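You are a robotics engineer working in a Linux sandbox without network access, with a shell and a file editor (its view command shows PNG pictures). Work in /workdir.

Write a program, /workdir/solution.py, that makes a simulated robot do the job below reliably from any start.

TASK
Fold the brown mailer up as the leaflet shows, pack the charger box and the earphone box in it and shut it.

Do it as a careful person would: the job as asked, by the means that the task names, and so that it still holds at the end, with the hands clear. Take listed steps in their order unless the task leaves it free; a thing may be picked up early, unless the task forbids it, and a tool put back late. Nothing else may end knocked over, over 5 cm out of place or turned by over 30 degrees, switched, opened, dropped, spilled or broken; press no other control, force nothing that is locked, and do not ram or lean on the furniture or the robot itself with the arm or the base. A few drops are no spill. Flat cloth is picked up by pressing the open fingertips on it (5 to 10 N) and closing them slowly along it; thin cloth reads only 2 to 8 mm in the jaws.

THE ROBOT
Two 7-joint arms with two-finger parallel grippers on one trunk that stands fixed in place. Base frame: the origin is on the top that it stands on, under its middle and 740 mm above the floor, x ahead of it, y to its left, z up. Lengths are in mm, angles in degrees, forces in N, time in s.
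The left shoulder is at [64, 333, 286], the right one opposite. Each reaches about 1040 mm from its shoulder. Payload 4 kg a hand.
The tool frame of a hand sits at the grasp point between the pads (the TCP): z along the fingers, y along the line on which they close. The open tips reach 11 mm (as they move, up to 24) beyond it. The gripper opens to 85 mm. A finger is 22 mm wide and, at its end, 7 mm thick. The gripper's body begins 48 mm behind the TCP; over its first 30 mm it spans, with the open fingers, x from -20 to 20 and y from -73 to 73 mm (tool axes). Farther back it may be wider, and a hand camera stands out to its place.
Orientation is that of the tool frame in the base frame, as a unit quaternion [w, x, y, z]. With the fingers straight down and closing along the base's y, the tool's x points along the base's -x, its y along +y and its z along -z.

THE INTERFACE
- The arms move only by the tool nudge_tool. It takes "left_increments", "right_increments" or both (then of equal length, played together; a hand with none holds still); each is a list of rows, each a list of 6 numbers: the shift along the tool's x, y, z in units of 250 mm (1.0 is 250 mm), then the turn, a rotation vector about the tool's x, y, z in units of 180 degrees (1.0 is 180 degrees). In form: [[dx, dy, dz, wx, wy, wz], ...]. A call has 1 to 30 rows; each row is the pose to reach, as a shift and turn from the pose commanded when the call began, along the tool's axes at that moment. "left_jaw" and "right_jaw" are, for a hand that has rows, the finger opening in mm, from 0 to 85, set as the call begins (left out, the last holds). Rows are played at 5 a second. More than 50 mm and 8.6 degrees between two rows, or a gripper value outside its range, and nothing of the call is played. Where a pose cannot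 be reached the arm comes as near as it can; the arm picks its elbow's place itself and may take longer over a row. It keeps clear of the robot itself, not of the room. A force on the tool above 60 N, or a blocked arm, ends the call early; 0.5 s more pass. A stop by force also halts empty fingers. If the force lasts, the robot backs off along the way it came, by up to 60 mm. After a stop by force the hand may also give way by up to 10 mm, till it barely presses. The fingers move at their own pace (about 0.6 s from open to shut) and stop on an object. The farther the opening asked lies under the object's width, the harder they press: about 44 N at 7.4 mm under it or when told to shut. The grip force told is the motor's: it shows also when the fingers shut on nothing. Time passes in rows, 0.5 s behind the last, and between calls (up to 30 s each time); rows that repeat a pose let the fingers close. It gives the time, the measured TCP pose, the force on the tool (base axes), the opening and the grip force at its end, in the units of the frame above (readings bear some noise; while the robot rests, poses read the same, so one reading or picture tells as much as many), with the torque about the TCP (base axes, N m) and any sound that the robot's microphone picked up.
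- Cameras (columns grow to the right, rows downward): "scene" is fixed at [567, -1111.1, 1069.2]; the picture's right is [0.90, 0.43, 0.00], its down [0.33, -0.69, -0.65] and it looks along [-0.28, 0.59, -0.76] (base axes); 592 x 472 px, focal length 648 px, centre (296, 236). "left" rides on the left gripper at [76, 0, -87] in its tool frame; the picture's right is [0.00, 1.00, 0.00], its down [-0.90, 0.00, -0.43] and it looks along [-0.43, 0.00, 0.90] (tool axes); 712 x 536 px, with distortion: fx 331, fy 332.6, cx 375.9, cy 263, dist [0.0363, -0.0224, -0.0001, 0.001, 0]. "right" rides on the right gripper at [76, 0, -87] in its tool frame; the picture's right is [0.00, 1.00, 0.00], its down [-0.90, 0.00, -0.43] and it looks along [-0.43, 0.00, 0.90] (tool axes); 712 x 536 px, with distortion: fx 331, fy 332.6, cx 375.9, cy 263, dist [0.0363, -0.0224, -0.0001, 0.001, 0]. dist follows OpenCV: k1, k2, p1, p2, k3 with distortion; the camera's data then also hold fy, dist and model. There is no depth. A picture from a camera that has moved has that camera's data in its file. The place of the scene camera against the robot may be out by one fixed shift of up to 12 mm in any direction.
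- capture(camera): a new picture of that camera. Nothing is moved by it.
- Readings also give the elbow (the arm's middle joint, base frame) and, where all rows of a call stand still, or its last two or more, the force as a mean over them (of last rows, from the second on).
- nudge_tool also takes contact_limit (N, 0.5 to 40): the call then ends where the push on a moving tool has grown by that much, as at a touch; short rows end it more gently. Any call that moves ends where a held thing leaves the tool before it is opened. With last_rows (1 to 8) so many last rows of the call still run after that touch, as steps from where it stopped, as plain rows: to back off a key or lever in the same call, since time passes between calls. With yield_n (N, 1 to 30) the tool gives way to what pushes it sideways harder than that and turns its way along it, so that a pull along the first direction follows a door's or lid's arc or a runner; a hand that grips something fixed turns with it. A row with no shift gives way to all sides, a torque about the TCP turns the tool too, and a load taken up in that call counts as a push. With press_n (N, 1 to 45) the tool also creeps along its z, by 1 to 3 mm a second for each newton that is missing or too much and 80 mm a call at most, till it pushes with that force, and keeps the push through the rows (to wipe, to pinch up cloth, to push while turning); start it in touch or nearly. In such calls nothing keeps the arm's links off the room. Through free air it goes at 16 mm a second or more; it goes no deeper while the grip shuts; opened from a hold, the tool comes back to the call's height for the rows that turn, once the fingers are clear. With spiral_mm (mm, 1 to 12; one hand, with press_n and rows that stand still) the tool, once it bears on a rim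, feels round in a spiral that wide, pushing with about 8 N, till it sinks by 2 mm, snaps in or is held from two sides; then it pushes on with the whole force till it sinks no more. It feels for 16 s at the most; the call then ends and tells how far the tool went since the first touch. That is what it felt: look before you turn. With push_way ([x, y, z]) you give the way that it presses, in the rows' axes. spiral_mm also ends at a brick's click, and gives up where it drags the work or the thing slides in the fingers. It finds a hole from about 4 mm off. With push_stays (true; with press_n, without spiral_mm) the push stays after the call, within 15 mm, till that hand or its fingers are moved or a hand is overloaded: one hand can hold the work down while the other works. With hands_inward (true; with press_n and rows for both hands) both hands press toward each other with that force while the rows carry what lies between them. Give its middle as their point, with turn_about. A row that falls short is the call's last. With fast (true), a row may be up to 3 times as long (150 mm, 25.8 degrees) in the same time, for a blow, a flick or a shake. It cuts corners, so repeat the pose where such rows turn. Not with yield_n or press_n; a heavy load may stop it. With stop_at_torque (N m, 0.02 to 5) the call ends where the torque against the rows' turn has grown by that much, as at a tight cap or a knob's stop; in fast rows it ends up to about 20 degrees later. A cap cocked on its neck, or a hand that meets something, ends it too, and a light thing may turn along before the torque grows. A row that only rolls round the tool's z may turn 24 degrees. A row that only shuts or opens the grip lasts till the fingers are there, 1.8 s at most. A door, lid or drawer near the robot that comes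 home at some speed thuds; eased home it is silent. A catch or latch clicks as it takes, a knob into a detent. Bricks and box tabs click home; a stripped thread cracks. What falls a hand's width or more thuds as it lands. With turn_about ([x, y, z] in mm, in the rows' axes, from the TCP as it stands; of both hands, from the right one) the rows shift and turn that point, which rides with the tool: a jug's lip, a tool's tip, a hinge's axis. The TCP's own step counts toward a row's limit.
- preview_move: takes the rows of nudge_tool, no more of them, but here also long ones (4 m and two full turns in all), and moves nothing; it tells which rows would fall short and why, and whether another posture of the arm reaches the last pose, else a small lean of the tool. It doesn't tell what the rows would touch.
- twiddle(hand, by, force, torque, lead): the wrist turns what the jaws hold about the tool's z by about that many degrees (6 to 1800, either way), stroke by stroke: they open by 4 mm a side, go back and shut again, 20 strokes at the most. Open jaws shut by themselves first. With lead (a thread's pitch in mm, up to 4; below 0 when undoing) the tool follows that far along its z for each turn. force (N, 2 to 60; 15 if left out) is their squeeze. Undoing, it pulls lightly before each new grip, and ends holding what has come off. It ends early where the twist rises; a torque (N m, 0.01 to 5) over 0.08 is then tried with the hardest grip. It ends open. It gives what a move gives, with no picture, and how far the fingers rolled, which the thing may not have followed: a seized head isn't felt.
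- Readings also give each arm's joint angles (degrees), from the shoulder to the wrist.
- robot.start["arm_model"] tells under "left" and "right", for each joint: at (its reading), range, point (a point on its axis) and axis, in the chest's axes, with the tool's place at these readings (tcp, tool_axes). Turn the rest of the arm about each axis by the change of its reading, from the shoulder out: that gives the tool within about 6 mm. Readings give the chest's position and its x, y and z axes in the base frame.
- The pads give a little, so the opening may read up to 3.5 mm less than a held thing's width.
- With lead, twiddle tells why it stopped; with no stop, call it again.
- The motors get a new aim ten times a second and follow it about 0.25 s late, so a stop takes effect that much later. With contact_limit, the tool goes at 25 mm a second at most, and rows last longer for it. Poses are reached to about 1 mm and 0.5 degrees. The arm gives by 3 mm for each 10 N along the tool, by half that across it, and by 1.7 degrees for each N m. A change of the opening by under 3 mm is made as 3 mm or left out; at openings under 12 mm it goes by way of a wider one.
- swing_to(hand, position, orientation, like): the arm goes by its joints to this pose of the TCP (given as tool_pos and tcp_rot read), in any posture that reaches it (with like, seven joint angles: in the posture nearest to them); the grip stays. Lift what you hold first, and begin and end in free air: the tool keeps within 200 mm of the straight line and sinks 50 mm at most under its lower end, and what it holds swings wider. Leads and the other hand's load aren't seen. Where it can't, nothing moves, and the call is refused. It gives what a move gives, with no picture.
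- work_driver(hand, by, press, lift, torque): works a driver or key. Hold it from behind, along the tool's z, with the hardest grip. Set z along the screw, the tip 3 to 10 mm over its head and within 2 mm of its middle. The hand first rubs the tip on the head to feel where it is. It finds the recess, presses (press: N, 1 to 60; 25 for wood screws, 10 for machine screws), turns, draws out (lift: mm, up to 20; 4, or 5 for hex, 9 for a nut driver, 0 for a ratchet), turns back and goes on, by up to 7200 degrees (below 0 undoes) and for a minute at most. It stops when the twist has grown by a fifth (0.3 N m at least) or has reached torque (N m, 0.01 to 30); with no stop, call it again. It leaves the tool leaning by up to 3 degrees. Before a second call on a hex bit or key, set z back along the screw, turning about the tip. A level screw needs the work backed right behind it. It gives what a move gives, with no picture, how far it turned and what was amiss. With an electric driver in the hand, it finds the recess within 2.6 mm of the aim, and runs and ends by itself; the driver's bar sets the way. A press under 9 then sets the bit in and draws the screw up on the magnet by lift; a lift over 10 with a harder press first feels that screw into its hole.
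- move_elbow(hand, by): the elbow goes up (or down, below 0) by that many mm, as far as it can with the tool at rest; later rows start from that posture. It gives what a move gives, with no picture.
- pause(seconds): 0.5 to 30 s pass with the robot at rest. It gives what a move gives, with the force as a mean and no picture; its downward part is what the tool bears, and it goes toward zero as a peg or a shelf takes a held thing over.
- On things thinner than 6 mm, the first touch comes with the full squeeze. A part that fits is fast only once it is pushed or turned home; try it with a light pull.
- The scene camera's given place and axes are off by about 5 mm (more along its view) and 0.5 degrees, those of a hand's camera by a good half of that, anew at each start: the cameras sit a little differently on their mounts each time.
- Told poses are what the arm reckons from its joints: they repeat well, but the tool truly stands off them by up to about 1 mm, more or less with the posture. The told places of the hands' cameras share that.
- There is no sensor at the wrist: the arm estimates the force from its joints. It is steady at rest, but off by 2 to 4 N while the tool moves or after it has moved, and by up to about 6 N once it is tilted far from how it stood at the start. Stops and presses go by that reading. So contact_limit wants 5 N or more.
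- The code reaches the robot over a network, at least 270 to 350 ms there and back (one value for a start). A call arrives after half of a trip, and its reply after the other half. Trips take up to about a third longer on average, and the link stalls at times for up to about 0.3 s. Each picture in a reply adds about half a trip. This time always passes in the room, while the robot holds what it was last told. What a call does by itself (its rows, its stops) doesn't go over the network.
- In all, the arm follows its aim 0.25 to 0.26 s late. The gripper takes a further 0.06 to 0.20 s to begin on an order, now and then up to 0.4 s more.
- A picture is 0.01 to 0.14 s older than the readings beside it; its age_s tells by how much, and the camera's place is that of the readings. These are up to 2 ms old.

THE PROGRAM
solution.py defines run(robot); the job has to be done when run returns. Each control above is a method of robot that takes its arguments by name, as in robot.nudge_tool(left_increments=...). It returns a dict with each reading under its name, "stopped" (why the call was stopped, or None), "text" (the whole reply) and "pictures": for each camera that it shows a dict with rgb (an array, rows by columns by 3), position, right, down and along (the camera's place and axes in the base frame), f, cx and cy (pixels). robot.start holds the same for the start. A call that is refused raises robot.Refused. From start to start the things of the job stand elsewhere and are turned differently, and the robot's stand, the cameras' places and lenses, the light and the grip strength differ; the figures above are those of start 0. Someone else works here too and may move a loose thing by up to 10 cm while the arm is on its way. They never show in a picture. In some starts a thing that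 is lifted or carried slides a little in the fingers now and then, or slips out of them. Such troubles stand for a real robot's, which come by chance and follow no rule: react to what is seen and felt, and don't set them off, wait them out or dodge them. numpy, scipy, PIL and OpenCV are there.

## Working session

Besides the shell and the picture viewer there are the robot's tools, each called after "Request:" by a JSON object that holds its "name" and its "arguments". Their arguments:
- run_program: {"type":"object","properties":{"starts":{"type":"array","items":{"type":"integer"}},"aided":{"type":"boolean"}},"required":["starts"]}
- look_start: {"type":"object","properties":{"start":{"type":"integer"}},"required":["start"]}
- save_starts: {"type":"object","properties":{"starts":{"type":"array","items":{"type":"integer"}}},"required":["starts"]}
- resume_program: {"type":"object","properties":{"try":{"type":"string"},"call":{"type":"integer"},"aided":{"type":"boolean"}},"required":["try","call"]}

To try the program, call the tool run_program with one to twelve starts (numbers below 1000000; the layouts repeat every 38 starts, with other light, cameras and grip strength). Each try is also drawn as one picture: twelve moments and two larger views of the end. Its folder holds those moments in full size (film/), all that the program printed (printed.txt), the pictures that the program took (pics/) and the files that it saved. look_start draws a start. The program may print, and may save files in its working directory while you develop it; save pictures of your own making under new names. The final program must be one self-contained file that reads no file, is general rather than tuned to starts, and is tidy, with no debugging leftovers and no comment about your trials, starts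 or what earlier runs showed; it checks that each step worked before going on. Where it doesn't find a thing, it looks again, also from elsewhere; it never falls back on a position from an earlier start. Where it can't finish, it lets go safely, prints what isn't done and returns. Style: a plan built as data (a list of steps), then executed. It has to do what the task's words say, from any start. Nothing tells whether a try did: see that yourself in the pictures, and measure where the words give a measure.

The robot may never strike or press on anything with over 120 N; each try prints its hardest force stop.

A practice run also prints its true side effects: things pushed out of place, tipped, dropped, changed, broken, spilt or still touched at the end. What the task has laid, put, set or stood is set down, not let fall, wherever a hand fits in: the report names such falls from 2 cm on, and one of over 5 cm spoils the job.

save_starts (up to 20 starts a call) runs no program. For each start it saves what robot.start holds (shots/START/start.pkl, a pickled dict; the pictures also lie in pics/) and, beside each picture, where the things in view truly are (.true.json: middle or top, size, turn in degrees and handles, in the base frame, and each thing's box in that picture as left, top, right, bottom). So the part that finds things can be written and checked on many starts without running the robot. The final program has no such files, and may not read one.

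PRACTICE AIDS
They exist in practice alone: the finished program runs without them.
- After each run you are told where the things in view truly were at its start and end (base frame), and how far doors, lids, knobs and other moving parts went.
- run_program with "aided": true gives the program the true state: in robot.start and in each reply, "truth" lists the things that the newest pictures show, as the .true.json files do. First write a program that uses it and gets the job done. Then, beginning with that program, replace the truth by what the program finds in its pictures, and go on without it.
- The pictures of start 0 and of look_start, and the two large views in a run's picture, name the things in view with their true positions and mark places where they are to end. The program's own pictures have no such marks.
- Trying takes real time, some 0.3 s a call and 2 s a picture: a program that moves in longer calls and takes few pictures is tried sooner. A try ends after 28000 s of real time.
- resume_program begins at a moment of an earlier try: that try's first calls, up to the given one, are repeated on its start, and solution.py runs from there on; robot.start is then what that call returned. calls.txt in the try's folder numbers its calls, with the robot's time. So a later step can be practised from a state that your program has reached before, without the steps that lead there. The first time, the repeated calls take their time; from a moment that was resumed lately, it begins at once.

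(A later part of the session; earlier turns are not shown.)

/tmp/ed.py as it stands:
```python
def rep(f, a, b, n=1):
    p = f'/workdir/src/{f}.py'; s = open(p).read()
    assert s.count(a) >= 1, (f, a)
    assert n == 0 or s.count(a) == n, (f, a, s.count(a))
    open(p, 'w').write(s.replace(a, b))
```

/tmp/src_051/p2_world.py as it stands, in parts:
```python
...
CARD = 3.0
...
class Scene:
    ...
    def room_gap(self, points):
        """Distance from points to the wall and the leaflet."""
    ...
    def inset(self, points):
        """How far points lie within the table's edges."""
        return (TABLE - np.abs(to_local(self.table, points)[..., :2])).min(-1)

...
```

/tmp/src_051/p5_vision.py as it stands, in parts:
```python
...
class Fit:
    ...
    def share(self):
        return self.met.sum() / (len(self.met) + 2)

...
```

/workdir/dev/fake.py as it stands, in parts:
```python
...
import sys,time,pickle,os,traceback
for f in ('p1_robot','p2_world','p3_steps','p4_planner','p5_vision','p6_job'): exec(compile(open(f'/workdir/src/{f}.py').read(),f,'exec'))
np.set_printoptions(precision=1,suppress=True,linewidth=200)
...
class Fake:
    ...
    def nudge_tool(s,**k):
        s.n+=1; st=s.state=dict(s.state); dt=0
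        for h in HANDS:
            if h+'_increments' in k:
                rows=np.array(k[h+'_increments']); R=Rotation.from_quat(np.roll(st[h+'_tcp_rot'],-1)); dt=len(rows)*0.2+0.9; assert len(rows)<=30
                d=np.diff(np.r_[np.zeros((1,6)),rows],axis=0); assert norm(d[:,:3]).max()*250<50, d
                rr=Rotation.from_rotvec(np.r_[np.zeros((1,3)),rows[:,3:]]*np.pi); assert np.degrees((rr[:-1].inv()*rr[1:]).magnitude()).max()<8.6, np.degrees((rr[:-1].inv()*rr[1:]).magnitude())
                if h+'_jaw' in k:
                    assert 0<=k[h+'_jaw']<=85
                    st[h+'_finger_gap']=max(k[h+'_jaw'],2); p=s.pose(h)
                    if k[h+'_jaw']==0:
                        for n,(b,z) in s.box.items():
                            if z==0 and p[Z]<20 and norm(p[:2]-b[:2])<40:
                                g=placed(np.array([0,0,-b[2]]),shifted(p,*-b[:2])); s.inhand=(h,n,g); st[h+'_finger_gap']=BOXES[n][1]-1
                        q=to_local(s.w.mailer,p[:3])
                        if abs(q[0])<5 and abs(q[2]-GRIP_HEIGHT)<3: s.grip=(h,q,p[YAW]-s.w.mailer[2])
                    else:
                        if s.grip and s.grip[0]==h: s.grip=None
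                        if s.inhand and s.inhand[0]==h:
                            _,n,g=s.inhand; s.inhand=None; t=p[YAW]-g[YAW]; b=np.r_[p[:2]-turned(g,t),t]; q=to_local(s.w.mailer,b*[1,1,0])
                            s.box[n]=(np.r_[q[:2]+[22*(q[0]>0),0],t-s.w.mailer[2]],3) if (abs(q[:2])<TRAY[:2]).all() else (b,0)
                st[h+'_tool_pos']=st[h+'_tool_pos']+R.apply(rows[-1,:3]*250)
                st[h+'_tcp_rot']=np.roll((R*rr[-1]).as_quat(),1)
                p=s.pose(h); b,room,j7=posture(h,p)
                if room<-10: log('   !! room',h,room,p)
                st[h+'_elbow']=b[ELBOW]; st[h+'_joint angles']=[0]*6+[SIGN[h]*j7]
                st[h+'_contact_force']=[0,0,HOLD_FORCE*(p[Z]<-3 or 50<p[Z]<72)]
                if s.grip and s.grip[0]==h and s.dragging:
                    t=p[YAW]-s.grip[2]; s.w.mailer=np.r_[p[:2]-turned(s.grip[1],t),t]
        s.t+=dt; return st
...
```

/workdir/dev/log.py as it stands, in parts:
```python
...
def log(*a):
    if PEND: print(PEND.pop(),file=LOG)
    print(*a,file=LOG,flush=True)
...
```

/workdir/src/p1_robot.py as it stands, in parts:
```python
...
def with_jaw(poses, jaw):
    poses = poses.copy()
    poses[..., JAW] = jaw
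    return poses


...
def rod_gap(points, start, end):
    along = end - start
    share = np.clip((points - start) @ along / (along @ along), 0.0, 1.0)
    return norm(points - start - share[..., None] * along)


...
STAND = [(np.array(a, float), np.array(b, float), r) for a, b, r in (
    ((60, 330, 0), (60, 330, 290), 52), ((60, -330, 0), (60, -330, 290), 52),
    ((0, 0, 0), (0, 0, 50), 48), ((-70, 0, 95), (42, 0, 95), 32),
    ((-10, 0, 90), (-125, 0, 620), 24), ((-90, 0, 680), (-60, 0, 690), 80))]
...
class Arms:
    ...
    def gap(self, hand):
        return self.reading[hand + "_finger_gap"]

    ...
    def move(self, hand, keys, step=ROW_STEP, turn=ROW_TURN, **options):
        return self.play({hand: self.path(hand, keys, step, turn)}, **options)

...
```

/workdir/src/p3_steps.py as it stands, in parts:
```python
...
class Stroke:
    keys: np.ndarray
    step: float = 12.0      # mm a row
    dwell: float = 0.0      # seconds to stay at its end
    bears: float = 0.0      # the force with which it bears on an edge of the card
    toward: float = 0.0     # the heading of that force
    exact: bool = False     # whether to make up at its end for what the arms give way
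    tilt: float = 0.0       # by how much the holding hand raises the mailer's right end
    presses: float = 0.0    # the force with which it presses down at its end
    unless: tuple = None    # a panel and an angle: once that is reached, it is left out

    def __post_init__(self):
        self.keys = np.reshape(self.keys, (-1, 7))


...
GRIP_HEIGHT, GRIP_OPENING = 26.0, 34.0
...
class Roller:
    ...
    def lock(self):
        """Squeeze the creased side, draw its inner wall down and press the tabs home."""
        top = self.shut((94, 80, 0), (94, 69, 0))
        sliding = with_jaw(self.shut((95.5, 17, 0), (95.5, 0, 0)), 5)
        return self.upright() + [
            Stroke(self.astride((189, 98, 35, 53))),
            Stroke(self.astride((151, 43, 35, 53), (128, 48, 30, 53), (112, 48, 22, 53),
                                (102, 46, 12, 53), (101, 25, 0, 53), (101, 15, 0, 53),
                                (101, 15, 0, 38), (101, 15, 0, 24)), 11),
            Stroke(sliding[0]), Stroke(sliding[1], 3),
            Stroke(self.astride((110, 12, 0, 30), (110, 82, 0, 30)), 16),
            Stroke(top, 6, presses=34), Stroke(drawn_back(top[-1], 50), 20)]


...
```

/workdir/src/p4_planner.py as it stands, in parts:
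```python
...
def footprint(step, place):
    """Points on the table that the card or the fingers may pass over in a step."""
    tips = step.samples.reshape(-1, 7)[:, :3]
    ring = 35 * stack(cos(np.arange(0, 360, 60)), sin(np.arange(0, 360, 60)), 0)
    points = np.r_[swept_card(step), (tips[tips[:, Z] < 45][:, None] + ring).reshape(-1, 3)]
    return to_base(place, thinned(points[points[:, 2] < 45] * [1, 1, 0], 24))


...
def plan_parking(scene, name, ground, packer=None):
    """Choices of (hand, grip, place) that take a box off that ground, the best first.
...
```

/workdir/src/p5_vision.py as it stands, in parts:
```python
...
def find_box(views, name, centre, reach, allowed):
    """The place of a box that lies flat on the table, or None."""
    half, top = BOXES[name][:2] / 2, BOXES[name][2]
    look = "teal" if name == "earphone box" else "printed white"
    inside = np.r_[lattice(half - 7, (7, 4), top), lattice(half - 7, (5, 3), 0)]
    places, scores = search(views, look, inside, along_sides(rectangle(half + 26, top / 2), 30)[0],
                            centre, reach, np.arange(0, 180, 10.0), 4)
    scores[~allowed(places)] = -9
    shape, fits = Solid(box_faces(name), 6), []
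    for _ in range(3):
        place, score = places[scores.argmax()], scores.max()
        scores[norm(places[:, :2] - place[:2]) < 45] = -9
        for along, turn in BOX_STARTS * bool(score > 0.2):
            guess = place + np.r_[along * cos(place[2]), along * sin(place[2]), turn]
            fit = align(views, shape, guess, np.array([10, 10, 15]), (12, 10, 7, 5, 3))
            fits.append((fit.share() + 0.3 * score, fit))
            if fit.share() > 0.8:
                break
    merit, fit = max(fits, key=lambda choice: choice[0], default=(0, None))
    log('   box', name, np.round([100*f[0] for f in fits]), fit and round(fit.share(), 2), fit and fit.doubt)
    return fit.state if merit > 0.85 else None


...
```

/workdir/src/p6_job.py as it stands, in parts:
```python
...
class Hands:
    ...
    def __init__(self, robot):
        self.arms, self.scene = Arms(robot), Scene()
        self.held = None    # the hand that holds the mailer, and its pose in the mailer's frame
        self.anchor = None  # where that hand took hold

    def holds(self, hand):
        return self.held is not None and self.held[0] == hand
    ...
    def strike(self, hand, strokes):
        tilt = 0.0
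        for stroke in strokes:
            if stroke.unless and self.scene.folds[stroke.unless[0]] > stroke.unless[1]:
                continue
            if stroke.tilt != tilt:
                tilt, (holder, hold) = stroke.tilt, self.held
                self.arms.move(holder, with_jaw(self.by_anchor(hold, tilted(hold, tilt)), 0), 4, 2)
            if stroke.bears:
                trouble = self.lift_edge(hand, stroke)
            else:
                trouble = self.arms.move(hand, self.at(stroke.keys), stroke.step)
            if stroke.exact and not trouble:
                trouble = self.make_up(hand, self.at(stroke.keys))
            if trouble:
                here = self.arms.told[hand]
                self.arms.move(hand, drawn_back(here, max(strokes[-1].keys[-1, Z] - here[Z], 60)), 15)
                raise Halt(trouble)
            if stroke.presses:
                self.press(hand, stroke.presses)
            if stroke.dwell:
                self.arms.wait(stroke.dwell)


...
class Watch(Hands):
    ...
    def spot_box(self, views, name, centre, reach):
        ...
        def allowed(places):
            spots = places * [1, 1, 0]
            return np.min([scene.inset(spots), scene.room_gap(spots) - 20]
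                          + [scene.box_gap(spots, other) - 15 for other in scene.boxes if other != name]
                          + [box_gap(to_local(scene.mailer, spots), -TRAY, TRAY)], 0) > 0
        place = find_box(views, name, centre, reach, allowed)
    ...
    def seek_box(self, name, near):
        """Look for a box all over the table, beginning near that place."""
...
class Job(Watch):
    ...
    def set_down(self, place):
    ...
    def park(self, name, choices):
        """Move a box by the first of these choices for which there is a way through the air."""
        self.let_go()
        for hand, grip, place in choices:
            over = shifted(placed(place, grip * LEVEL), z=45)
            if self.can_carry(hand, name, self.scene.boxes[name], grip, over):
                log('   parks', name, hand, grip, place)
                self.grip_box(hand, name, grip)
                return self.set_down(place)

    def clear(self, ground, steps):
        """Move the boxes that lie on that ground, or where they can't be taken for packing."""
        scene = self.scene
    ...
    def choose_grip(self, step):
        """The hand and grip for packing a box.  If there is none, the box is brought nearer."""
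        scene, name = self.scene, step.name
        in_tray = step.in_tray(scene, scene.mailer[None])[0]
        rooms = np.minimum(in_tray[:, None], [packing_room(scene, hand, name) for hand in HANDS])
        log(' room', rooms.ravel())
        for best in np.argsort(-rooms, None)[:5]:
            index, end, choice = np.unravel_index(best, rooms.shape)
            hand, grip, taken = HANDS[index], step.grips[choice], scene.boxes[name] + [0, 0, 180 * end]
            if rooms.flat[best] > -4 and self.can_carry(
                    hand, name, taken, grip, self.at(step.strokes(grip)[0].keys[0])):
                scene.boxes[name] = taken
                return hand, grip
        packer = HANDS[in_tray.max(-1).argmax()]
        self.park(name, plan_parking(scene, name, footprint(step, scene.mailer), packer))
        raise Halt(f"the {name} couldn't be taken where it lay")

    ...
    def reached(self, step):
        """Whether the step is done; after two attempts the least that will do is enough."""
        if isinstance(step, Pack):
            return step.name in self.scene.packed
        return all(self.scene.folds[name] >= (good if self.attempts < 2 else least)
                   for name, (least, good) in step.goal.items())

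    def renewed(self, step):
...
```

```bash
sleep 60; cat /tmp/bx.txt | cut -c1-140 | awk 'NR>0' | grep -v "^1[12][0-9] " | head -120
```

```text
143 earp 800 s1.07 e0.12 f0.43 n531 err17 | s0.91 e0.00 f0.28 n8 err235 | s0.91 e0.00 f0.43 n17 err548
143 char 800 s1.55 e0.61 f0.42 n528 err5 | s1.03 e0.39 f0.24 n410 err117 | s0.90 e0.12 f0.27 n589 err27
143 earp 170 s1.04 e0.18 f0.79 n68 err0 | s0.64 e0.00 f0.01 n6 err137 | s0.60 e-0.04 f0.06 n24 err129
143 char 170 s0.83 e0.20 f0.82 n78 err0 | s0.51 e-0.08 f0.10 n70 err168 | s0.46 e-0.20 f0.33 n72 err67
143 char 340 s1.39 e0.72 f0.69 n198 err0 | s0.94 e0.26 f0.52 n198 err16 | s0.83 e0.11 f0.19 n126 err191
143 char 170 s1.19 e0.46 f0.94 n70 err2 | s0.60 e-0.02 f0.19 n42 err102 | s0.59 e-0.06 f0.34 n89 err40
143 char 170 s1.01 e0.12 f0.87 n78 err1 | s0.63 e-0.08 f0.34 n78 err26 | s0.60 e-0.02 f0.01 n15 err186
143 earp 170 s1.18 e0.49 f0.66 n68 err0 | s0.62 e-0.04 f0.32 n58 err173 | s0.62 e-0.02 f0.17 n20 err176
146 earp 800 s1.40 e0.48 f0.58 n731 err0 | s0.93 e0.00 f0.38 n33 err389 | s0.87 e0.00 f0.33 n3 err686
146 char 800 s1.66 e0.83 f0.57 n627 err2 | s0.90 e0.13 f0.34 n133 err418 | s0.77 e0.01 f0.24 n62 err133
146 earp 170 s1.08 e0.42 f0.76 n68 err0 | s0.74 e0.25 f0.50 n50 err36 | s0.51 e0.00 f0.20 n6 err105
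146 char 170 s1.06 e0.32 f0.93 n74 err1 | s0.60 e0.00 f0.06 n48 err143 | s0.58 e0.07 f0.58 n66 err39
146 char 170 s1.02 e0.29 f0.91 n78 err1 | s0.60 e-0.24 f0.31 n94 err41 | s0.56 e0.20 f0.46 n86 err99
146 earp 170 s1.12 e0.37 f0.81 n68 err0 | s0.64 e0.00 f0.02 n32 err188 | s0.62 e-0.02 f0.25 n6 err183
153 earp 800 s1.38 e0.45 f0.44 n399 err3 | s0.89 e0.00 f0.50 n2 err300 | s0.81 e0.00 f0.21 n124 err565
153 char 800 s1.60 e0.85 f0.75 n706 err1 | s0.98 e0.27 f0.27 n650 err570 | s0.91 e0.30 f0.22 n649 err42
153 char 170 s1.06 e0.30 f0.75 n78 err2 | s0.61 e0.02 f0.18 n9 err165 | s0.56 e-0.01 f0.35 n95 err60
153 char 340 s1.49 e0.68 f0.73 n240 err1 | s0.98 e0.26 f0.21 n240 err33 | s0.75 e0.07 f0.23 n214 err56
153 char 170 s1.07 e0.29 f0.72 n78 err1 | s0.64 e0.05 f0.30 n94 err35 | s0.60 e0.00 f0.00 n72 err155
153 char 170 s1.01 e0.14 f0.69 n78 err1 | s0.71 e-0.06 f0.36 n78 err38 | s0.59 e-0.01 f0.05 n25 err182
155 earp 800 s1.38 e0.55 f0.56 n849 err1 | s0.94 e0.00 f0.32 n163 err371 | s0.91 e0.00 f0.22 n71 err142
155 char 800 s1.77 e0.86 f0.58 n841 err1 | s1.07 e0.36 f0.38 n875 err18 | s0.93 e-0.02 f0.36 n48 err446
155 earp 170 s1.10 e0.45 f0.82 n68 err2 | s0.61 e0.00 f0.30 n54 err65 | s0.56 e0.00 f0.14 n18 err100
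155 char 170 s1.04 e0.20 f0.62 n78 err14 | s0.65 e-0.14 f0.37 n78 err42 | s0.57 e0.03 f0.26 n120 err223
160 earp 800 s1.27 e0.33 f0.64 n511 err1 | s0.93 e0.00 f0.42 n7 err666 | s0.81 e0.00 f0.47 n21 err343
160 char 800 s1.63 e0.84 f0.64 n851 err0 | s0.97 e0.43 f0.43 n866 err12 | s0.84 e0.00 f0.51 n8 err443
160 char 170 s1.09 e0.34 f0.90 n70 err2 | s0.62 e0.04 f0.40 n62 err118 | s0.60 e-0.02 f0.55 n70 err15
160 char 340 s1.20 e0.63 f0.39 n189 err11 | s0.91 e0.46 f0.29 n185 err41 | s0.78 e0.53 f0.46 n93 err32
160 char 340 s1.19 e0.64 f0.62 n165 err0 | s0.92 e0.51 f0.32 n184 err42 | s0.82 e0.53 f0.47 n93 err32
160 char 170 s1.00 e0.35 f0.84 n78 err2 | s0.61 e0.22 f0.50 n68 err53 | s0.59 e0.00 f0.20 n18 err140
160 char 170 s0.97 e0.24 f0.80 n78 err1 | s0.60 e0.13 f0.50 n31 err70 | s0.55 e-0.07 f0.00 n57 err165
160 earp 170 s1.18 e0.36 f0.70 n68 err0 | s0.64 e-0.06 f0.30 n100 err39 | s0.62 e-0.02 f0.00 n21 err172
161 earp 800 s1.41 e0.45 f0.60 n720 err0 | s0.94 e0.00 f0.37 n87 err322 | s0.87 e0.00 f0.37 n5 err126
161 char 800 s1.52 e0.85 f0.61 n706 err1 | s1.00 e0.32 f0.39 n279 err810 | s0.83 e0.40 f0.33 n594 err31
161 char 170 s0.98 e0.18 f0.62 n78 err10 | s0.60 e-0.04 f0.25 n48 err168 | s0.60 e-0.02 f0.00 n47 err180
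161 char 170 s1.05 e0.23 f0.91 n78 err0 | s0.61 e0.02 f0.45 n60 err171 | s0.60 e-0.02 f0.09 n20 err189
161 char 340 s1.44 e0.73 f0.59 n215 err0 | s1.01 e0.45 f0.24 n223 err38 | s0.76 e0.28 f0.17 n69 err220
161 char 170 s1.01 e0.24 f0.91 n78 err0 | s0.67 e0.04 f0.40 n52 err172 | s0.60 e-0.04 f0.01 n12 err184
161 earp 170 s1.17 e0.48 f0.88 n68 err0 | s0.64 e-0.02 f0.01 n51 err185 | s0.58 e0.00 f0.16 n12 err106
161 earp 340 s1.32 e0.43 f0.69 n140 err2 | s0.71 e-0.02 f0.42 n10 err176 | s0.71 e0.00 f0.26 n6 err195
161 earp 170 s1.24 e0.42 f0.91 n68 err1 | s0.64 e-0.02 f0.00 n28 err177 | s0.59 e-0.19 f0.31 n68 err80
166 earp 800 s1.49 e0.40 f0.55 n727 err0 | s0.90 e0.00 f0.53 n7 err154 | s0.79 e0.00 f0.24 n118 err466
166 char 800 s1.52 e0.69 f0.56 n474 err0 | s0.86 e0.08 f0.26 n331 err536 | s0.74 e-0.01 f0.15 n405 err277
166 earp 170 s1.20 e0.20 f0.73 n68 err2 | s0.62 e-0.02 f0.11 n31 err172 | s0.62 e-0.02 f0.00 n11 err175
166 char 170 s1.07 e0.25 f0.55 n78 err6 | s0.61 e0.00 f0.41 n17 err169 | s0.59 e-0.21 f0.32 n112 err40
166 char 340 s1.58 e0.75 f0.47 n240 err2 | s0.80 e0.15 f0.26 n240 err40 | s0.73 e0.11 f0.29 n40 err349
166 char 170 s1.08 e0.29 f0.92 n70 err0 | s0.62 e0.01 f0.20 n34 err129 | s0.62 e-0.15 f0.46 n70 err12
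166 char 170 s1.06 e0.28 f0.75 n78 err2 | s0.87 e0.55 f0.48 n60 err228 | s0.63 e0.30 f0.48 n88 err125
166 earp 170 s0.99 e0.15 f0.71 n68 err2 | s0.64 e0.00 f0.00 n8 err180 | s0.61 e-0.04 f0.16 n20 err167
167 earp 800 s1.36 e0.41 f0.68 n795 err0 | s0.91 e0.00 f0.33 n30 err598 | s0.78 e0.00 f0.50 n13 err840
167 char 800 s1.57 e0.83 f0.68 n782 err0 | s0.90 e0.42 f0.29 n328 err123 | s0.85 e0.63 f0.43 n743 err31
167 earp 170 s1.05 e0.29 f0.76 n68 err0 | s0.64 e0.00 f0.23 n13 err146 | s0.62 e-0.04 f0.26 n37 err137
167 char 170 s1.12 e0.52 f0.92 n78 err1 | s0.65 e-0.04 f0.32 n65 err54 | s0.58 e0.06 f0.39 n61 err114
167 char 170 s0.91 e0.29 f0.51 n78 err29 | s0.73 e0.26 f0.37 n94 err84 | s0.60 e0.06 f0.24 n120 err5
167 char 340 s0.83 e0.53 f0.47 n187 err29 | s0.80 e0.11 f0.33 n78 err367 | s0.77 e0.14 f0.28 n108 err423
167 char 340 s1.28 e0.66 f0.69 n240 err0 | s0.96 e0.62 f0.32 n210 err57 | s0.86 e0.44 f0.36 n166 err104
167 earp 170 s1.20 e0.14 f0.74 n68 err1 | s0.62 e-0.02 f0.00 n11 err177 | s0.54 e-0.30 f0.48 n76 err19
168 earp 800 s1.42 e0.42 f0.62 n638 err1 | s0.92 e0.00 f0.22 n61 err268 | s0.88 e0.00 f0.30 n130 err138
168 char 800 s1.72 e0.89 f0.60 n798 err1 | s1.04 e0.59 f0.36 n334 err322 | s1.01 e0.45 f0.23 n687 err772
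168 char 170 s1.09 e0.38 f0.85 n70 err0 | s0.72 e0.12 f0.33 n52 err37 | s0.58 e-0.04 f0.10 n47 err94
168 char 170 s1.13 e0.34 f0.84 n78 err1 | s0.75 e-0.02 f0.47 n78 err33 | s0.61 e-0.04 f0.01 n45 err179
168 earp 170 s1.20 e0.41 f0.79 n68 err2 | s0.61 e-0.04 f0.32 n59 err107 | s0.51 e-0.20 f0.34 n76 err24
169 earp 800 s1.33 e0.40 f0.61 n512 err0 | s0.91 e0.00 f0.33 n39 err481 | s0.86 e0.00 f0.47 n45 err164
169 char 800 s1.67 e0.85 f0.67 n918 err0 | s0.89 e0.01 f0.41 n56 err354 | s0.85 e0.26 f0.18 n498 err680
169 earp 170 s1.06 e0.25 f0.81 n62 err0 | s0.62 e-0.02 f0.05 n38 err97 | s0.60 e0.00 f0.41 n13 err139
169 char 170 s1.06 e0.31 f0.88 n70 err0 | s0.62 e-0.03 f0.52 n75 err18 | s0.60 e0.00 f0.20 n24 err138
169 char 170 s0.97 e0.05 f0.75 n78 err1 | s0.66 e0.25 f0.44 n44 err211 | s0.63 e0.31 f0.46 n87 err129
169 earp 170 s0.94 e0.17 f0.69 n68 err1 | s0.64 e-0.02 f0.00 n11 err181 | s0.64 e0.00 f0.19 n8 err190
170 earp 800 s1.46 e0.55 f0.63 n601 err0 | s0.92 e0.00 f0.32 n63 err537 | s0.87 e0.00 f0.38 n58 err735
170 char 800 s1.67 e0.84 f0.73 n822 err0 | s0.99 e0.41 f0.23 n278 err136 | s0.92 e0.39 f0.17 n141 err537
170 earp 170 s1.11 e0.39 f0.66 n62 err0 | s0.64 e0.00 f0.17 n33 err89 | s0.60 e0.00 f0.14 n34 err86
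170 char 170 s1.04 e0.40 f0.86 n76 err0 | s0.68 e0.10 f0.32 n63 err37 | s0.56 e0.03 f0.30 n66 err121
170 char 170 s1.12 e0.31 f0.85 n78 err0 | s0.72 e-0.03 f0.50 n78 err29 | s0.61 e-0.04 f0.00 n37 err163
170 earp 170 s1.27 e0.12 f0.76 n68 err1 | s0.64 e0.00 f0.03 n58 err180 | s0.57 e-0.16 f0.33 n76 err30
171 earp 800 s1.48 e0.41 f0.62 n511 err1 | s0.91 e0.00 f0.32 n3 err445 | s0.87 e0.00 f0.21 n5 err133
171 char 800 s1.72 e0.86 f0.74 n884 err0 | s1.07 e0.37 f0.38 n893 err33 | s1.03 e0.28 f0.18 n646 err602
171 char 170 s1.05 e0.23 f0.78 n78 err0 | s0.78 e0.03 f0.46 n78 err38 | s0.61 e-0.01 f0.30 n18 err175
```

```bash
cd /workdir; sleep 20; tail -3 /tmp/bx.txt; python3 - <<'EOF'
import pickle,numpy as np
np.set_printoptions(precision=2,suppress=True,linewidth=200)
D=pickle.load(open('/tmp/bx.pkl','rb'))
A=np.array([d[2:] for d in D],float); reach,s,e,f,n,err=A.T
tot=f*(n+2)
true=err<4; false=err>60; mid=~true&~false
print(true.sum(),false.sum(),mid.sum())
for k,ws,we in ((2,.3,0),(15,.3,0),(15,.6,0),(15,1,0),(30,.6,0),(30,1,0),(15,.6,.3),(15,.3,.3),(8,.6,0),(8,1,0)):
    m=tot/(n+k)+ws*s+we*e
    print(k,ws,we,'true',np.sort(m[true])[:5],'false',np.sort(m[false])[-5:],'mid',np.sort(m[mid])[-7:])
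m=tot/(n+15)+.6*s
for i in np.argsort(-m*~true)[:12]: print(D[i][:3],A[i,1:],m[i].round(2))
for i in np.argsort(m+9*~true)[:8]: print('T',D[i][:3],A[i,1:],m[i].round(2))
EOF
```

```text
171 earp 800 s1.48 e0.41 f0.62 n511 err1 | s0.91 e0.00 f0.32 n3 err445 | s0.87 e0.00 f0.21 n5 err133
171 char 800 s1.72 e0.86 f0.74 n884 err0 | s1.07 e0.37 f0.38 n893 err33 | s1.03 e0.28 f0.18 n646 err602
171 char 170 s1.05 e0.23 f0.78 n78 err0 | s0.78 e0.03 f0.46 n78 err38 | s0.61 e-0.01 f0.30 n18 err175
115 191 90
2 0.3 0 true [0.66 0.85 0.94 0.95 0.95] false [0.8  0.82 0.82 0.83 0.91] mid [0.87 0.88 0.9  0.91 0.93 0.94 1.12]
15 0.3 0 true [0.62 0.84 0.87 0.88 0.89] false [0.68 0.68 0.72 0.72 0.81] mid [0.77 0.79 0.82 0.83 0.84 0.87 1.1 ]
15 0.6 0 true [0.92 1.15 1.2  1.2  1.2 ] false [0.96 0.97 0.97 1.   1.1 ] mid [1.09 1.11 1.12 1.14 1.15 1.34 1.5 ]
15 1 0 true [1.33 1.53 1.53 1.57 1.57] false [1.33 1.36 1.37 1.39 1.49] mid [1.51 1.54 1.56 1.57 1.57 1.96 2.03]
30 0.6 0 true [0.89 1.06 1.1  1.11 1.11] false [0.88 0.93 0.96 0.96 1.08] mid [1.05 1.05 1.06 1.07 1.08 1.32 1.48]
30 1 0 true [1.3  1.44 1.44 1.46 1.49] false [1.26 1.31 1.35 1.37 1.47] mid [1.47 1.48 1.49 1.5  1.55 1.95 2.01]
15 0.6 0.3 true [1.03 1.2  1.23 1.23 1.24] false [1.   1.07 1.08 1.15 1.22] mid [1.17 1.19 1.21 1.24 1.28 1.52 1.61]
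15 0.3 0.3 true [0.72 0.92 0.94 0.94 0.94] false [0.75 0.77 0.82 0.84 0.93] mid [0.88 0.88 0.9  0.92 0.92 1.05 1.21]
8 0.6 0 true [0.94 1.21 1.21 1.23 1.24] false [0.98 0.98 0.99 1.08 1.11] mid [1.1  1.15 1.16 1.18 1.2  1.34 1.51]
8 1 0 true [1.35 1.58 1.59 1.59 1.61] false [1.35 1.38 1.39 1.44 1.5 ] mid [1.55 1.58 1.58 1.61 1.61 1.96 2.04]
('049_start126', 'earphone box', 800) [  1.33   0.37   0.72 536.     4.47] 1.5
('049_start143', 'charger box', 800) [  1.55   0.61   0.42 528.     5.95] 1.34
('051_start155', 'charger box', 170) [ 1.04  0.2   0.62 78.   14.63] 1.15
('049_start119', 'charger box', 170) [ 1.07  0.33  0.58 78.   14.78] 1.14
('051_start161', 'charger box', 170) [ 0.98  0.18  0.62 78.   10.1 ] 1.12
('051_start166', 'charger box', 170) [ 1.07  0.25  0.55 78.    6.48] 1.11
('049_start127', 'charger box', 800) [  0.96   0.4    0.54 364.   141.13] 1.1
('051_start160', 'charger box', 340) [  1.2    0.63   0.39 189.    11.28] 1.09
('049_start143', 'earphone box', 800) [  1.07   0.12   0.43 531.    17.01] 1.06
('049_start116', 'charger box', 340) [  0.95   0.34   0.53 162.    17.28] 1.06
('049_start116', 'charger box', 800) [  1.01   0.27   0.46 720.    22.05] 1.06
('049_start143', 'charger box', 340) [  0.94   0.26   0.52 198.    16.88] 1.05
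T ('049_start126', 'charger box', 340) [  1.01   0.34   0.35 120.     3.89] 0.92
T ('051_start169', 'earphone box', 170) [ 0.94  0.17  0.69 68.    1.18] 1.15
T ('051_start153', 'charger box', 170) [ 1.01  0.14  0.69 78.    1.45] 1.2
T ('049_start127', 'charger box', 340) [  0.94   0.65   0.67 240.     0.74] 1.2
T ('051_start166', 'earphone box', 170) [ 0.99  0.15  0.71 68.    2.02] 1.2
T ('049_start143', 'charger box', 170) [ 0.83  0.2   0.82 78.    0.34] 1.2
T ('049_start127', 'earphone box', 170) [ 0.89  0.08  0.8  68.    0.62] 1.21
T ('051_start170', 'earphone box', 170) [ 1.11  0.39  0.66 62.    0.22] 1.22
```

```bash
cd /workdir; cat > /tmp/e4.py <<'EOF'
exec(open('/tmp/ed.py').read())
rep('p5_vision', "fits.append((fit.share() + 0.3 * score, fit))", "fits.append((fit.met.sum() / (len(fit.met) + 15) + 0.6 * score, fit))")
rep('p5_vision', "if merit > 0.85 else None", "if merit > 1.11 else None")
rep('p6_job', '''            return np.min([scene.inset(spots), scene.room_gap(spots) - 20]
''', '''            return np.min([scene.inset(spots), scene.room_gap(spots) - 20]
                          + [rod_gap(spots, a, b) - r - 15 for a, b, r in STAND[:3]]
''')
rep('p6_job', '''        """Move a box by the first of these choices for which there is a way through the air."""
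''', '''        """Move a box by the first of these choices that has a clear way.  Returns whether any has."""
''')
rep('p6_job', '''                return self.set_down(place)
''', '''                self.set_down(place)
                return True
        return False
''')
rep('p6_job', '''        self.park(name, plan_parking(scene, name, footprint(step, scene.mailer), packer))
''', '''        if not self.park(name, plan_parking(scene, name, footprint(step, scene.mailer), packer)):
            self.seek_box(name, scene.boxes[name])
''')
rep('p3_steps', '''    unless: tuple''', '''    grips: float = 0.0      # the thickness of the card on which the fingers shut in it
    unless: tuple''')
rep('p3_steps', "Stroke(sliding[0]), Stroke(sliding[1], 3),", "Stroke(sliding[0], grips=3 * CARD), Stroke(sliding[1], 3),")
rep('p6_job', '''        self.anchor = None  # where that hand took hold
''', '''        self.anchor = None  # where that hand took hold
        self.missed = False  # whether the working fingers last shut on too little or too much
''')
rep('p6_job', '''            if trouble:
                here = self.arms.told[hand]
''', '''            if stroke.grips and not trouble:
                self.missed = abs(self.arms.gap(hand) - stroke.grips) > 2.2
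                if self.missed:
                    self.arms.move(hand, with_jaw(self.arms.told[hand], GRIP_OPENING))
                    trouble = "the fingers didn't shut on the whole side"
            if trouble:
                here = self.arms.told[hand]
''')
rep('p6_job', '''        return all(self.scene.folds[name] >= (good if self.attempts < 2 else least)
                   for name, (least, good) in step.goal.items())
''', '''        return not self.missed and all(
            self.scene.folds[name] >= (good if self.attempts < 2 else least)
            for name, (least, good) in step.goal.items())
''')
EOF
python3 /tmp/e4.py; python3 - <<'EOF'
import re,glob
for f in sorted(glob.glob('runs/0[45]*/log.txt')):
    if f[5:8] not in ('049','051','044','050','043','042'): continue
    t=open(f).read(); out=[]
    for m in re.finditer(r'== (\w+) inner wall\n(.*?)(?===|\Z)',t,re.S):
        for w in m[2].split(' work\n')[1:]:
            w=w.split('view')[0]
            out.append(m[1][0]+':'+'/'.join(g for g in re.findall(r' g([\d.]+)',w) if 1<float(g)<20))
    print(f[9:17],*out)
EOF
```

```text
start61/
start83/
start61/
start83/
start112
start76/
start78/
start81/
start87/
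start94/
start116 r:9.2 l:9.2
start118 r:9.2 l:9.2
start119 r:9.2 r:9.2 r:9.2 r:9.2 r:9.2
start120 r:9.1 l:9.1
start124 r:9.2 l:9.6
start126 r:9.2 l:9.7
start127 r:9.3 l:9.3
start132
start143 r:9.6 l:9.2
start146 r:9.1 l:9.1
start119
start153 r:9.6/9.6 l:9.6/9.2
start155
start160 r:9.6/9.6 l:9.1/9.1
start161 r:9.1/9.1 l:4.4/4.0/4.0/4.0/4.0/6.8 l:3.2/3.2 l:6.1/3.2
start166 r:10.7/9.7 l:12.4/9.7
start167 r:9.2/9.2 l:9.6/9.2
start168 r:9.1/9.1 l:9.7/9.7
start169 r:9.3/9.6 l:9.3/9.3
start170 r:9.2/9.2 l:9.6/9.6
start171
```

```bash
cd /workdir; cat > /tmp/e5.py <<'EOF'
exec(open('/tmp/ed.py').read())
rep('p3_steps', "# the thickness of the card on which the fingers shut in it", "# the least thickness of card on which the fingers have to shut")
rep('p3_steps', "grips=3 * CARD", "grips=2.5 * CARD")
rep('p6_job', "abs(self.arms.gap(hand) - stroke.grips) > 2.2", "self.arms.gap(hand) < stroke.grips")
rep('p6_job', "self.missed = False  # whether the working fingers last shut on too little or too much", "self.missed = False  # whether the working fingers last shut on too little card")
EOF
python3 /tmp/e5.py; rm -f /tmp/outlook_*.pkl; mkdir -p /tmp/dry
cat > /tmp/dry.sh <<'EOF'
#!/bin/bash
cd /workdir; printf "%s\n" "$@" | xargs -P2 -I{} sh -c 'OMP_NUM_THREADS=1 OPENBLAS_NUM_THREADS=1 python3 dev/fake.py {} blind > /tmp/dry/{}.txt 2>&1'
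EOF
cat > /tmp/drysum.sh <<'EOF'
for k in "$@"; do f=/tmp/dry/$k.txt; echo "$k: $(grep -c 'drag' $f) drags, $(grep -c shove $f) shoves, $(grep -c HALT $f) halts, minroom $(grep -o ' room [-0-9.]* [lr]' $f | awk '{print $2}' | sort -n | head -3 | tr '\n' ' ') | $(grep -h 'Stopped\|mailer is\|Error' $f | cut -c1-150) $(tail -1 $f)"; done
EOF
chmod +x /tmp/dry.sh /tmp/drysum.sh; timeout 570 /tmp/dry.sh 9 19 3 1 14 2 4 11; /tmp/drysum.sh 9 19 3 1 14 2 4 11
```

```text
9: 5 drags, 0 shoves, 5 halts, minroom -1.2 1.9 5.3  | Stopped: the fingers didn't shut on the whole side.  Not done: right inner wall, left back ear, left front ear, left outer wall, left inner wall, left  692  167 END calls 247 pics 72
19: 3 drags, 1 shoves, 5 halts, minroom -0.0 8.9 9.3  | Stopped: the fingers didn't shut on the whole side.  Not done: right inner wall, left back ear, left front ear, left outer wall, left inner wall, left  690  113 END calls 232 pics 70
3: 1 drags, 0 shoves, 10 halts, minroom 7.5 12.9 16.9  | Stopped: there is no clear way for the right hand.  Not done: right back ear, right front ear, right outer wall, right inner wall, left back ear, left  284  320 END calls 86 pics 46
1: 1 drags, 0 shoves, 10 halts, minroom 10.9 12.9 16.9  | Stopped: there is no clear way for the right hand.  Not done: right back ear, right front ear, right outer wall, right inner wall, left back ear, left  297  304 END calls 91 pics 46
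14: 0 drags, 0 shoves, 0 halts, minroom  |  
2: 1 drags, 1 shoves, 0 halts, minroom 28.4 29.6  |   140   96    short 0.0
4: 3 drags, 2 shoves, 0 halts, minroom 14.3 14.5 20.9  | The mailer is folded, packed and shut.  862   27 END calls 280 pics 97
11: 2 drags, 1 shoves, 0 halts, minroom 9.1 12.9 12.9  | The mailer is folded, packed and shut.  760  126 END calls 237 pics 83
```

```bash
cd /workdir; pkill -f dev/fake.py; sed -i "s/st\[h+'_finger_gap'\]=max(k\[h+'_jaw'\],2)/st[h+'_finger_gap']=9.2 if k[h+'_jaw']==5 else max(k[h+'_jaw'],2)/" dev/fake.py; grep -v "short\|edge" /tmp/dry/3.txt | sed -n 1,60p | cut -c1-330; grep -v "short\|edge" /tmp/dry/9.txt | sed -n 1,50p | cut -c1-200
```

```text
   8  136 == front wall
   8  142    parks charger box left [ 0.  0.  5.  0. 12.  0. 74.] [ 80. 600. 150.]
  30  142    in hand [0. 0. 0. 0. 0. 0. 0.] [0. 0. 0. 0. 0. 0. 0.] 0.0
  35  145    parks earphone box left [ 0.  0.  5.  0. 36.  0. 74.] [280. 640. 150.]
  57  145    in hand [0. 0. 0. 0. 0. 0. 0.] [0. 0. 0. 0. 0. 0. 0.] 0.0
  62  145  room 7.5 left hold [30.  25.   1.2 60.   8.  13.9 44. ] way [  32.  -140.     1.4  -90.    20.     0.     0. ]
  81  145  work
 115  145    view left [246.3  19.1 145.6  -0.   30.    0.    0. ] 2s
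 116  145 == flap
 116  146    drag right [  0.  -56.5  26.    0.   24.    0.   34. ] [280. 120.   0.]
 132  146  room 29.5 left hold [ 30. 145.   3. 210. -26. -15.  44.] way [ 35.  305.9   1.4  90.   20.   -0.    0. ]
 153  146  work
 175  146    view left [261.1 389.1 131.8  60.    0.   30.    0. ] 2s
 176  146 == lid
 176  146  room 22.0 left hold [-188.    0.   -1.  180.    0.    0.   62.] way [-50. 228.  26.   0.  24.  -0.   0.]
 189  146  work
 210  147    view left [299.7 207.9 199.9  60.   10.6  10.6  34. ] 3s
 211  147 == back wall
 211  147  room 12.9 left hold [-188.     0.     2.8  135.   -19.8   19.8   62. ] way [-72.   81.5  48.6   0.   24.   34.    0. ]
 229  157  work
 264  158    view left [330.1 134.7 298.2 -90.   10.6 -10.6   0. ] 4s
 266  158 == right back ear
 266  158  room 29.6 left hold [-52.  -56.5  26.  180.  -12.   -0.   34. ] way [138.  108.4  16.   25.   38.    0.    0. ]
 267  168    no route right [ 65.4 146.6  73.4 135.  -19.8  19.8  62. ] [214.  62.  92. 180. -12.   0.  34.] other [330.1 134.7 298.2 -90.   10.6 -10.6   0. ] mailer [280. 120.  -0.] (array([10.7, 18.7]), array([-28.9, -87.8]))
 267  168 HALT there is no clear way for the right hand
 267  168    view left [330.1 134.7 298.2 -90.   10.6 -10.6   0. ] 0s
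 269  168  room 28.7 left hold [-25.  -56.5  26.  180.  -24.   -0.   34. ] way [138. 105.  16.   0.  38.   0.   0.]
 269  179    no route right [ 65.4 146.6  73.4 135.  -19.8  19.8  62. ] [227.5  62.   87.7 180.  -24.    0.   34. ] other [330.1 134.7 298.2 -90.   10.6 -10.6   0. ] mailer [280. 120.  -0.] (array([10.7, 17.1]), array([-28.9, -63.3]))
 269  179 HALT there is no clear way for the right hand
 269  179    view left [330.1 134.7 298.2 -90.   10.6 -10.6   0. ] 0s
 270  179  room 26.8 left hold [-52.  -56.5  26.  180.   -0.   -0.   34. ] way [138.  108.4  16.  -25.   45.    0.    0. ]
 272  189    no route right [ 65.4 146.6  73.4 135.  -19.8  19.8  62. ] [228.   62.   93.5 180.    0.    0.   34. ] other [ 417.1  200.   300.  -100.     0.    -0.     0. ] mailer [280. 120.  -0.] (array([11.1, 16.1]), array([ -28.9, -113.2]))
 272  189 HALT there is no clear way for the right hand
 275  189    view left [348.4 140.1 308.6 -90.   15.   -0.    0. ] 2s
 276  189  room 26.1 left hold [-25.  -56.5  26.  180.  -12.   -0.   34. ] way [138.  108.4  16.   25.   45.    0.    0. ]
 276  198    no route right [ 65.4 146.6  73.4 135.  -19.8  19.8  62. ] [241.  62.  92. 180. -12.   0.  34.] other [348.4 140.1 308.6 -90.   15.   -0.    0. ] mailer [280. 120.  -0.] (array([12.5, 18.5]), array([-28.9, -91.8]))
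 276  198 HALT there is no clear way for the right hand
 276  198    view left [348.4 140.1 308.6 -90.   15.   -0.    0. ] 0s
 277  199  room 21.7 left hold [-52.  -56.5  26.  180.  -24.   -0.   34. ] way [138. 105.  16.   0.  38.   0.   0.]
 277  208    no route right [ 65.4 146.6  73.4 135.  -19.8  19.8  62. ] [200.5  62.   87.7 180.  -24.    0.   34. ] other [348.4 140.1 308.6 -90.   15.   -0.    0. ] mailer [280. 120.  -0.] (array([12.5, 17.1]), array([-28.9, -60.5]))
 277  208 HALT there is no clear way for the right hand
 277  209    view left [348.4 140.1 308.6 -90.   15.   -0.    0. ] 0s
 278  209  room 21.3 left hold [-52.  -56.5  26.    0.  -24.   -0.   34. ] way [138. 105.  16.   0.  38.   0.   0.]
 278  218    no route right [ 65.4 146.6  73.4 135.  -19.8  19.8  62. ] [200.5  62.   87.7  -0.  -24.    0.   34. ] other [348.4 140.1 308.6 -90.   15.   -0.    0. ] mailer [280. 120.  -0.] (array([12.5, 17.1]), array([-28.9, 119.5]))
 278  218 HALT there is no clear way for the right hand
 278  219    view left [348.4 140.1 308.6 -90.   15.   -0.    0. ] 0s
 280  219  room 20.1 left hold [-25.  -56.5  26.    0.  -24.   -0.   34. ] way [138. 105.  16.   0.  45.   0.   0.]
 280  229    no route right [ 65.4 146.6  73.4 135.  -19.8  19.8  62. ] [227.5  62.   87.7  -0.  -24.    0.   34. ] other [348.4 140.1 308.6 -90.   15.   -0.    0. ] mailer [280. 120.  -0.] (array([12.5, 17.1]), array([-28.9, 116.7]))
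 280  229 HALT there is no clear way for the right hand
 280  229    view left [348.4 140.1 308.6 -90.   15.   -0.    0. ] 0s
 281  229  room 17.4 left hold [  0.  -56.5  26.  180.  -24.   -0.   34. ] way [138.  108.4  16.   25.   45.    0.    0. ]
 281  240    no route right [ 65.4 146.6  73.4 135.  -19.8  19.8  62. ] [252.5  62.   87.7 180.  -24.    0.   34. ] other [348.4 140.1 308.6 -90.   15.   -0.    0. ] mailer [280. 120.  -0.] (array([12.5, 17.1]), array([-28.9, -66.1]))
 281  240 HALT there is no clear way for the right hand
 281  240    view left [348.4 140.1 308.6 -90.   15.   -0.    0. ] 0s
 282  240  room 17.3 left hold [-52.  -56.5  26.  180.  -12.   -0.   34. ] way [138.  108.4  16.  -25.   38.    0.    0. ]
 282  251    no route right [ 65.4 146.6  73.4 135.  -19.8  19.8  62. ] [214.  62.  92. 180. -12.   0.  34.] other [348.4 140.1 308.6 -90.   15.   -0.    0. ] mailer [280. 120.  -0.] (array([12.5, 18.7]), array([-28.9, -87.8]))
 282  251 HALT there is no clear way for the right hand
 282  251    view left [348.4 140.1 308.6 -90.   15.   -0.    0. ] 0s
 283  251  room 16.9 left hold [-52.  -56.5  26.    0.  -12.   -0.   34. ] way [138. 105.  16.   0.  45.   0.   0.]
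 283  263    no route right [ 65.4 146.6  73.4 135.  -19.8  19.8  62. ] [214.  62.  92.  -0. -12.   0.  34.] other [348.4 140.1 308.6 -90.   15.   -0.    0. ] mailer [280. 120.  -0.] (array([12.5, 18.7]), array([-28.9,  92.2]))
  13  124 == front wall
  13  129    parks charger box right [  0.   0.   5. 180. -24.   0.  74.] [200. 440. 120.]
  33  130    in hand [0. 0. 0. 0. 0. 0. 0.] [ 0.  0.  0.  0. -0.  0.  0.] 0.0
  38  130  room 15.9 right hold [-30.   25.    1.2  60.    8.   13.9  44. ] way [ -60.  -140.     1.4  -90.   -20.    -0.     0. ]
  56  130  work
  90  130    view right [261.  -53.8 145.6   0.   30.   -0.    0. ] 2s
  91  130 == flap
  91  130  room 13.6 right hold [  0. 145.   3. 240. -15. -26.  44.] way [  0.  305.9   1.4  90.   20.   -0.    0. ]
 119  132  work
 141  132    view right [  -7.3 -203.   135.4  150.   -10.6   10.6    0. ] 3s
 143  132 == lid
 143  133    drag right [  0.  -56.5  26.    0.   24.    0.   34. ] [ 160. -560. -120.]
 164  133  room 28.1 right hold [-168.     0.     2.8  360.   -28.     0.    62. ] way [-50. 228.  26.   0.  24.  -0.   0.]
 182  133  work
 204  133    view right [ 214.3 -666.8  187.2  -60.    -0.   -30.    34. ] 3s
 205  133 == back wall
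 205  133  room 29.1 right hold [-168.     0.     2.8  180.   -28.     0.    62. ] way [-72.   81.5  48.6   0.   12.   34.    0. ]
 225  134  work
 261  135    view right [ 166.1 -642.4  297.3 -210.   -10.6  -10.6    0. ] 4s
 262  135 == right back ear
 262  135  room 27.9 right hold [-25.  -56.5  26.    0.  -36.   -0.   34. ] way [138.  108.4  16.   25.   38.    0.    0. ]
 280  135  work
 298  135    view right [  83.6 -664.1  126.7  -60.   -21.2  -21.2    0. ] 3s
 299  135 == right front ear
 299  135  room 41.5 right hold [-25.  -56.5  26.    0.  -36.   -0.   34. ] way [ 138. -109.   27.  315.   18.    0.    0.]
 304  135  work
 318  135    view right [  59.8 -644.9  138.2 -210.   -30.    -0.     0. ] 2s
 319  135 == right outer wall
 319  136    drag right [  0.  -56.5  26.    0.   24.    0.   34. ] [ 240. -360.   90.]
 344  136  room 11.1 left hold [-52.  -56.5  26.  180.  -24.   -0.   34. ] way [135.  34. 128. -90.  28.   0.   0.]
 366  136  work
 401  136    view left [ 242.1 -198.8  127.8    0.    21.2   21.2    0. ] 1s
 402  136 == right inner wall
 402  136  room 23.6 left hold [-52.  -56.5  26.  180.  -24.   -0.   34. ] way [135.  34. 128. -90.  28.   0.   0.]
 406  136  work
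 432  136 HALT the fingers didn't shut on the whole side
 442  143    view right [ 156.7 -213.4  180.9   30.   -21.2   21.2   34. ] 7s
 444  143  room 8.7 left hold [-52.  -56.5  26.  180.  -12.   -0.   34. ] way [135.  34. 128. -90.  28.   0.   0.]
 462  143  work
 488  143 HALT the fingers didn't shut on the whole side
 499  145    view right [ 158.4 -189.5  171.8  -30.   -21.2   21.2   34. ] 8s
 500  145    drag right [  0.  -56.5  26.  180.  -24.   -0.   34. ] [ 240. -360.   90.]
 514  145  room 5.3 left hold [-25.  -56.5  26.  180.  -24.   -0.   34. ] way [135.  34. 128. -90.  28.   0.   0.]
 526  146  work
 552  146 HALT the fingers didn't shut on the whole side
 561  159    view right [ 154.3 -201.7  175.1    0.   -21.2   21.2   34. ] 6s
 563  160    drag right [  0.  -56.5  26.  180.  -24.   -0.   34. ] [ 240. -360.   90.]
 578  160  room 1.9 left hold [-52.  -56.5  26.  180.  -36.   -0.   34. ] way [135.  34. 128. -90.  28.   0.   0.]
 590  160  work
 616  160 HALT the fingers didn't shut on the whole side
```

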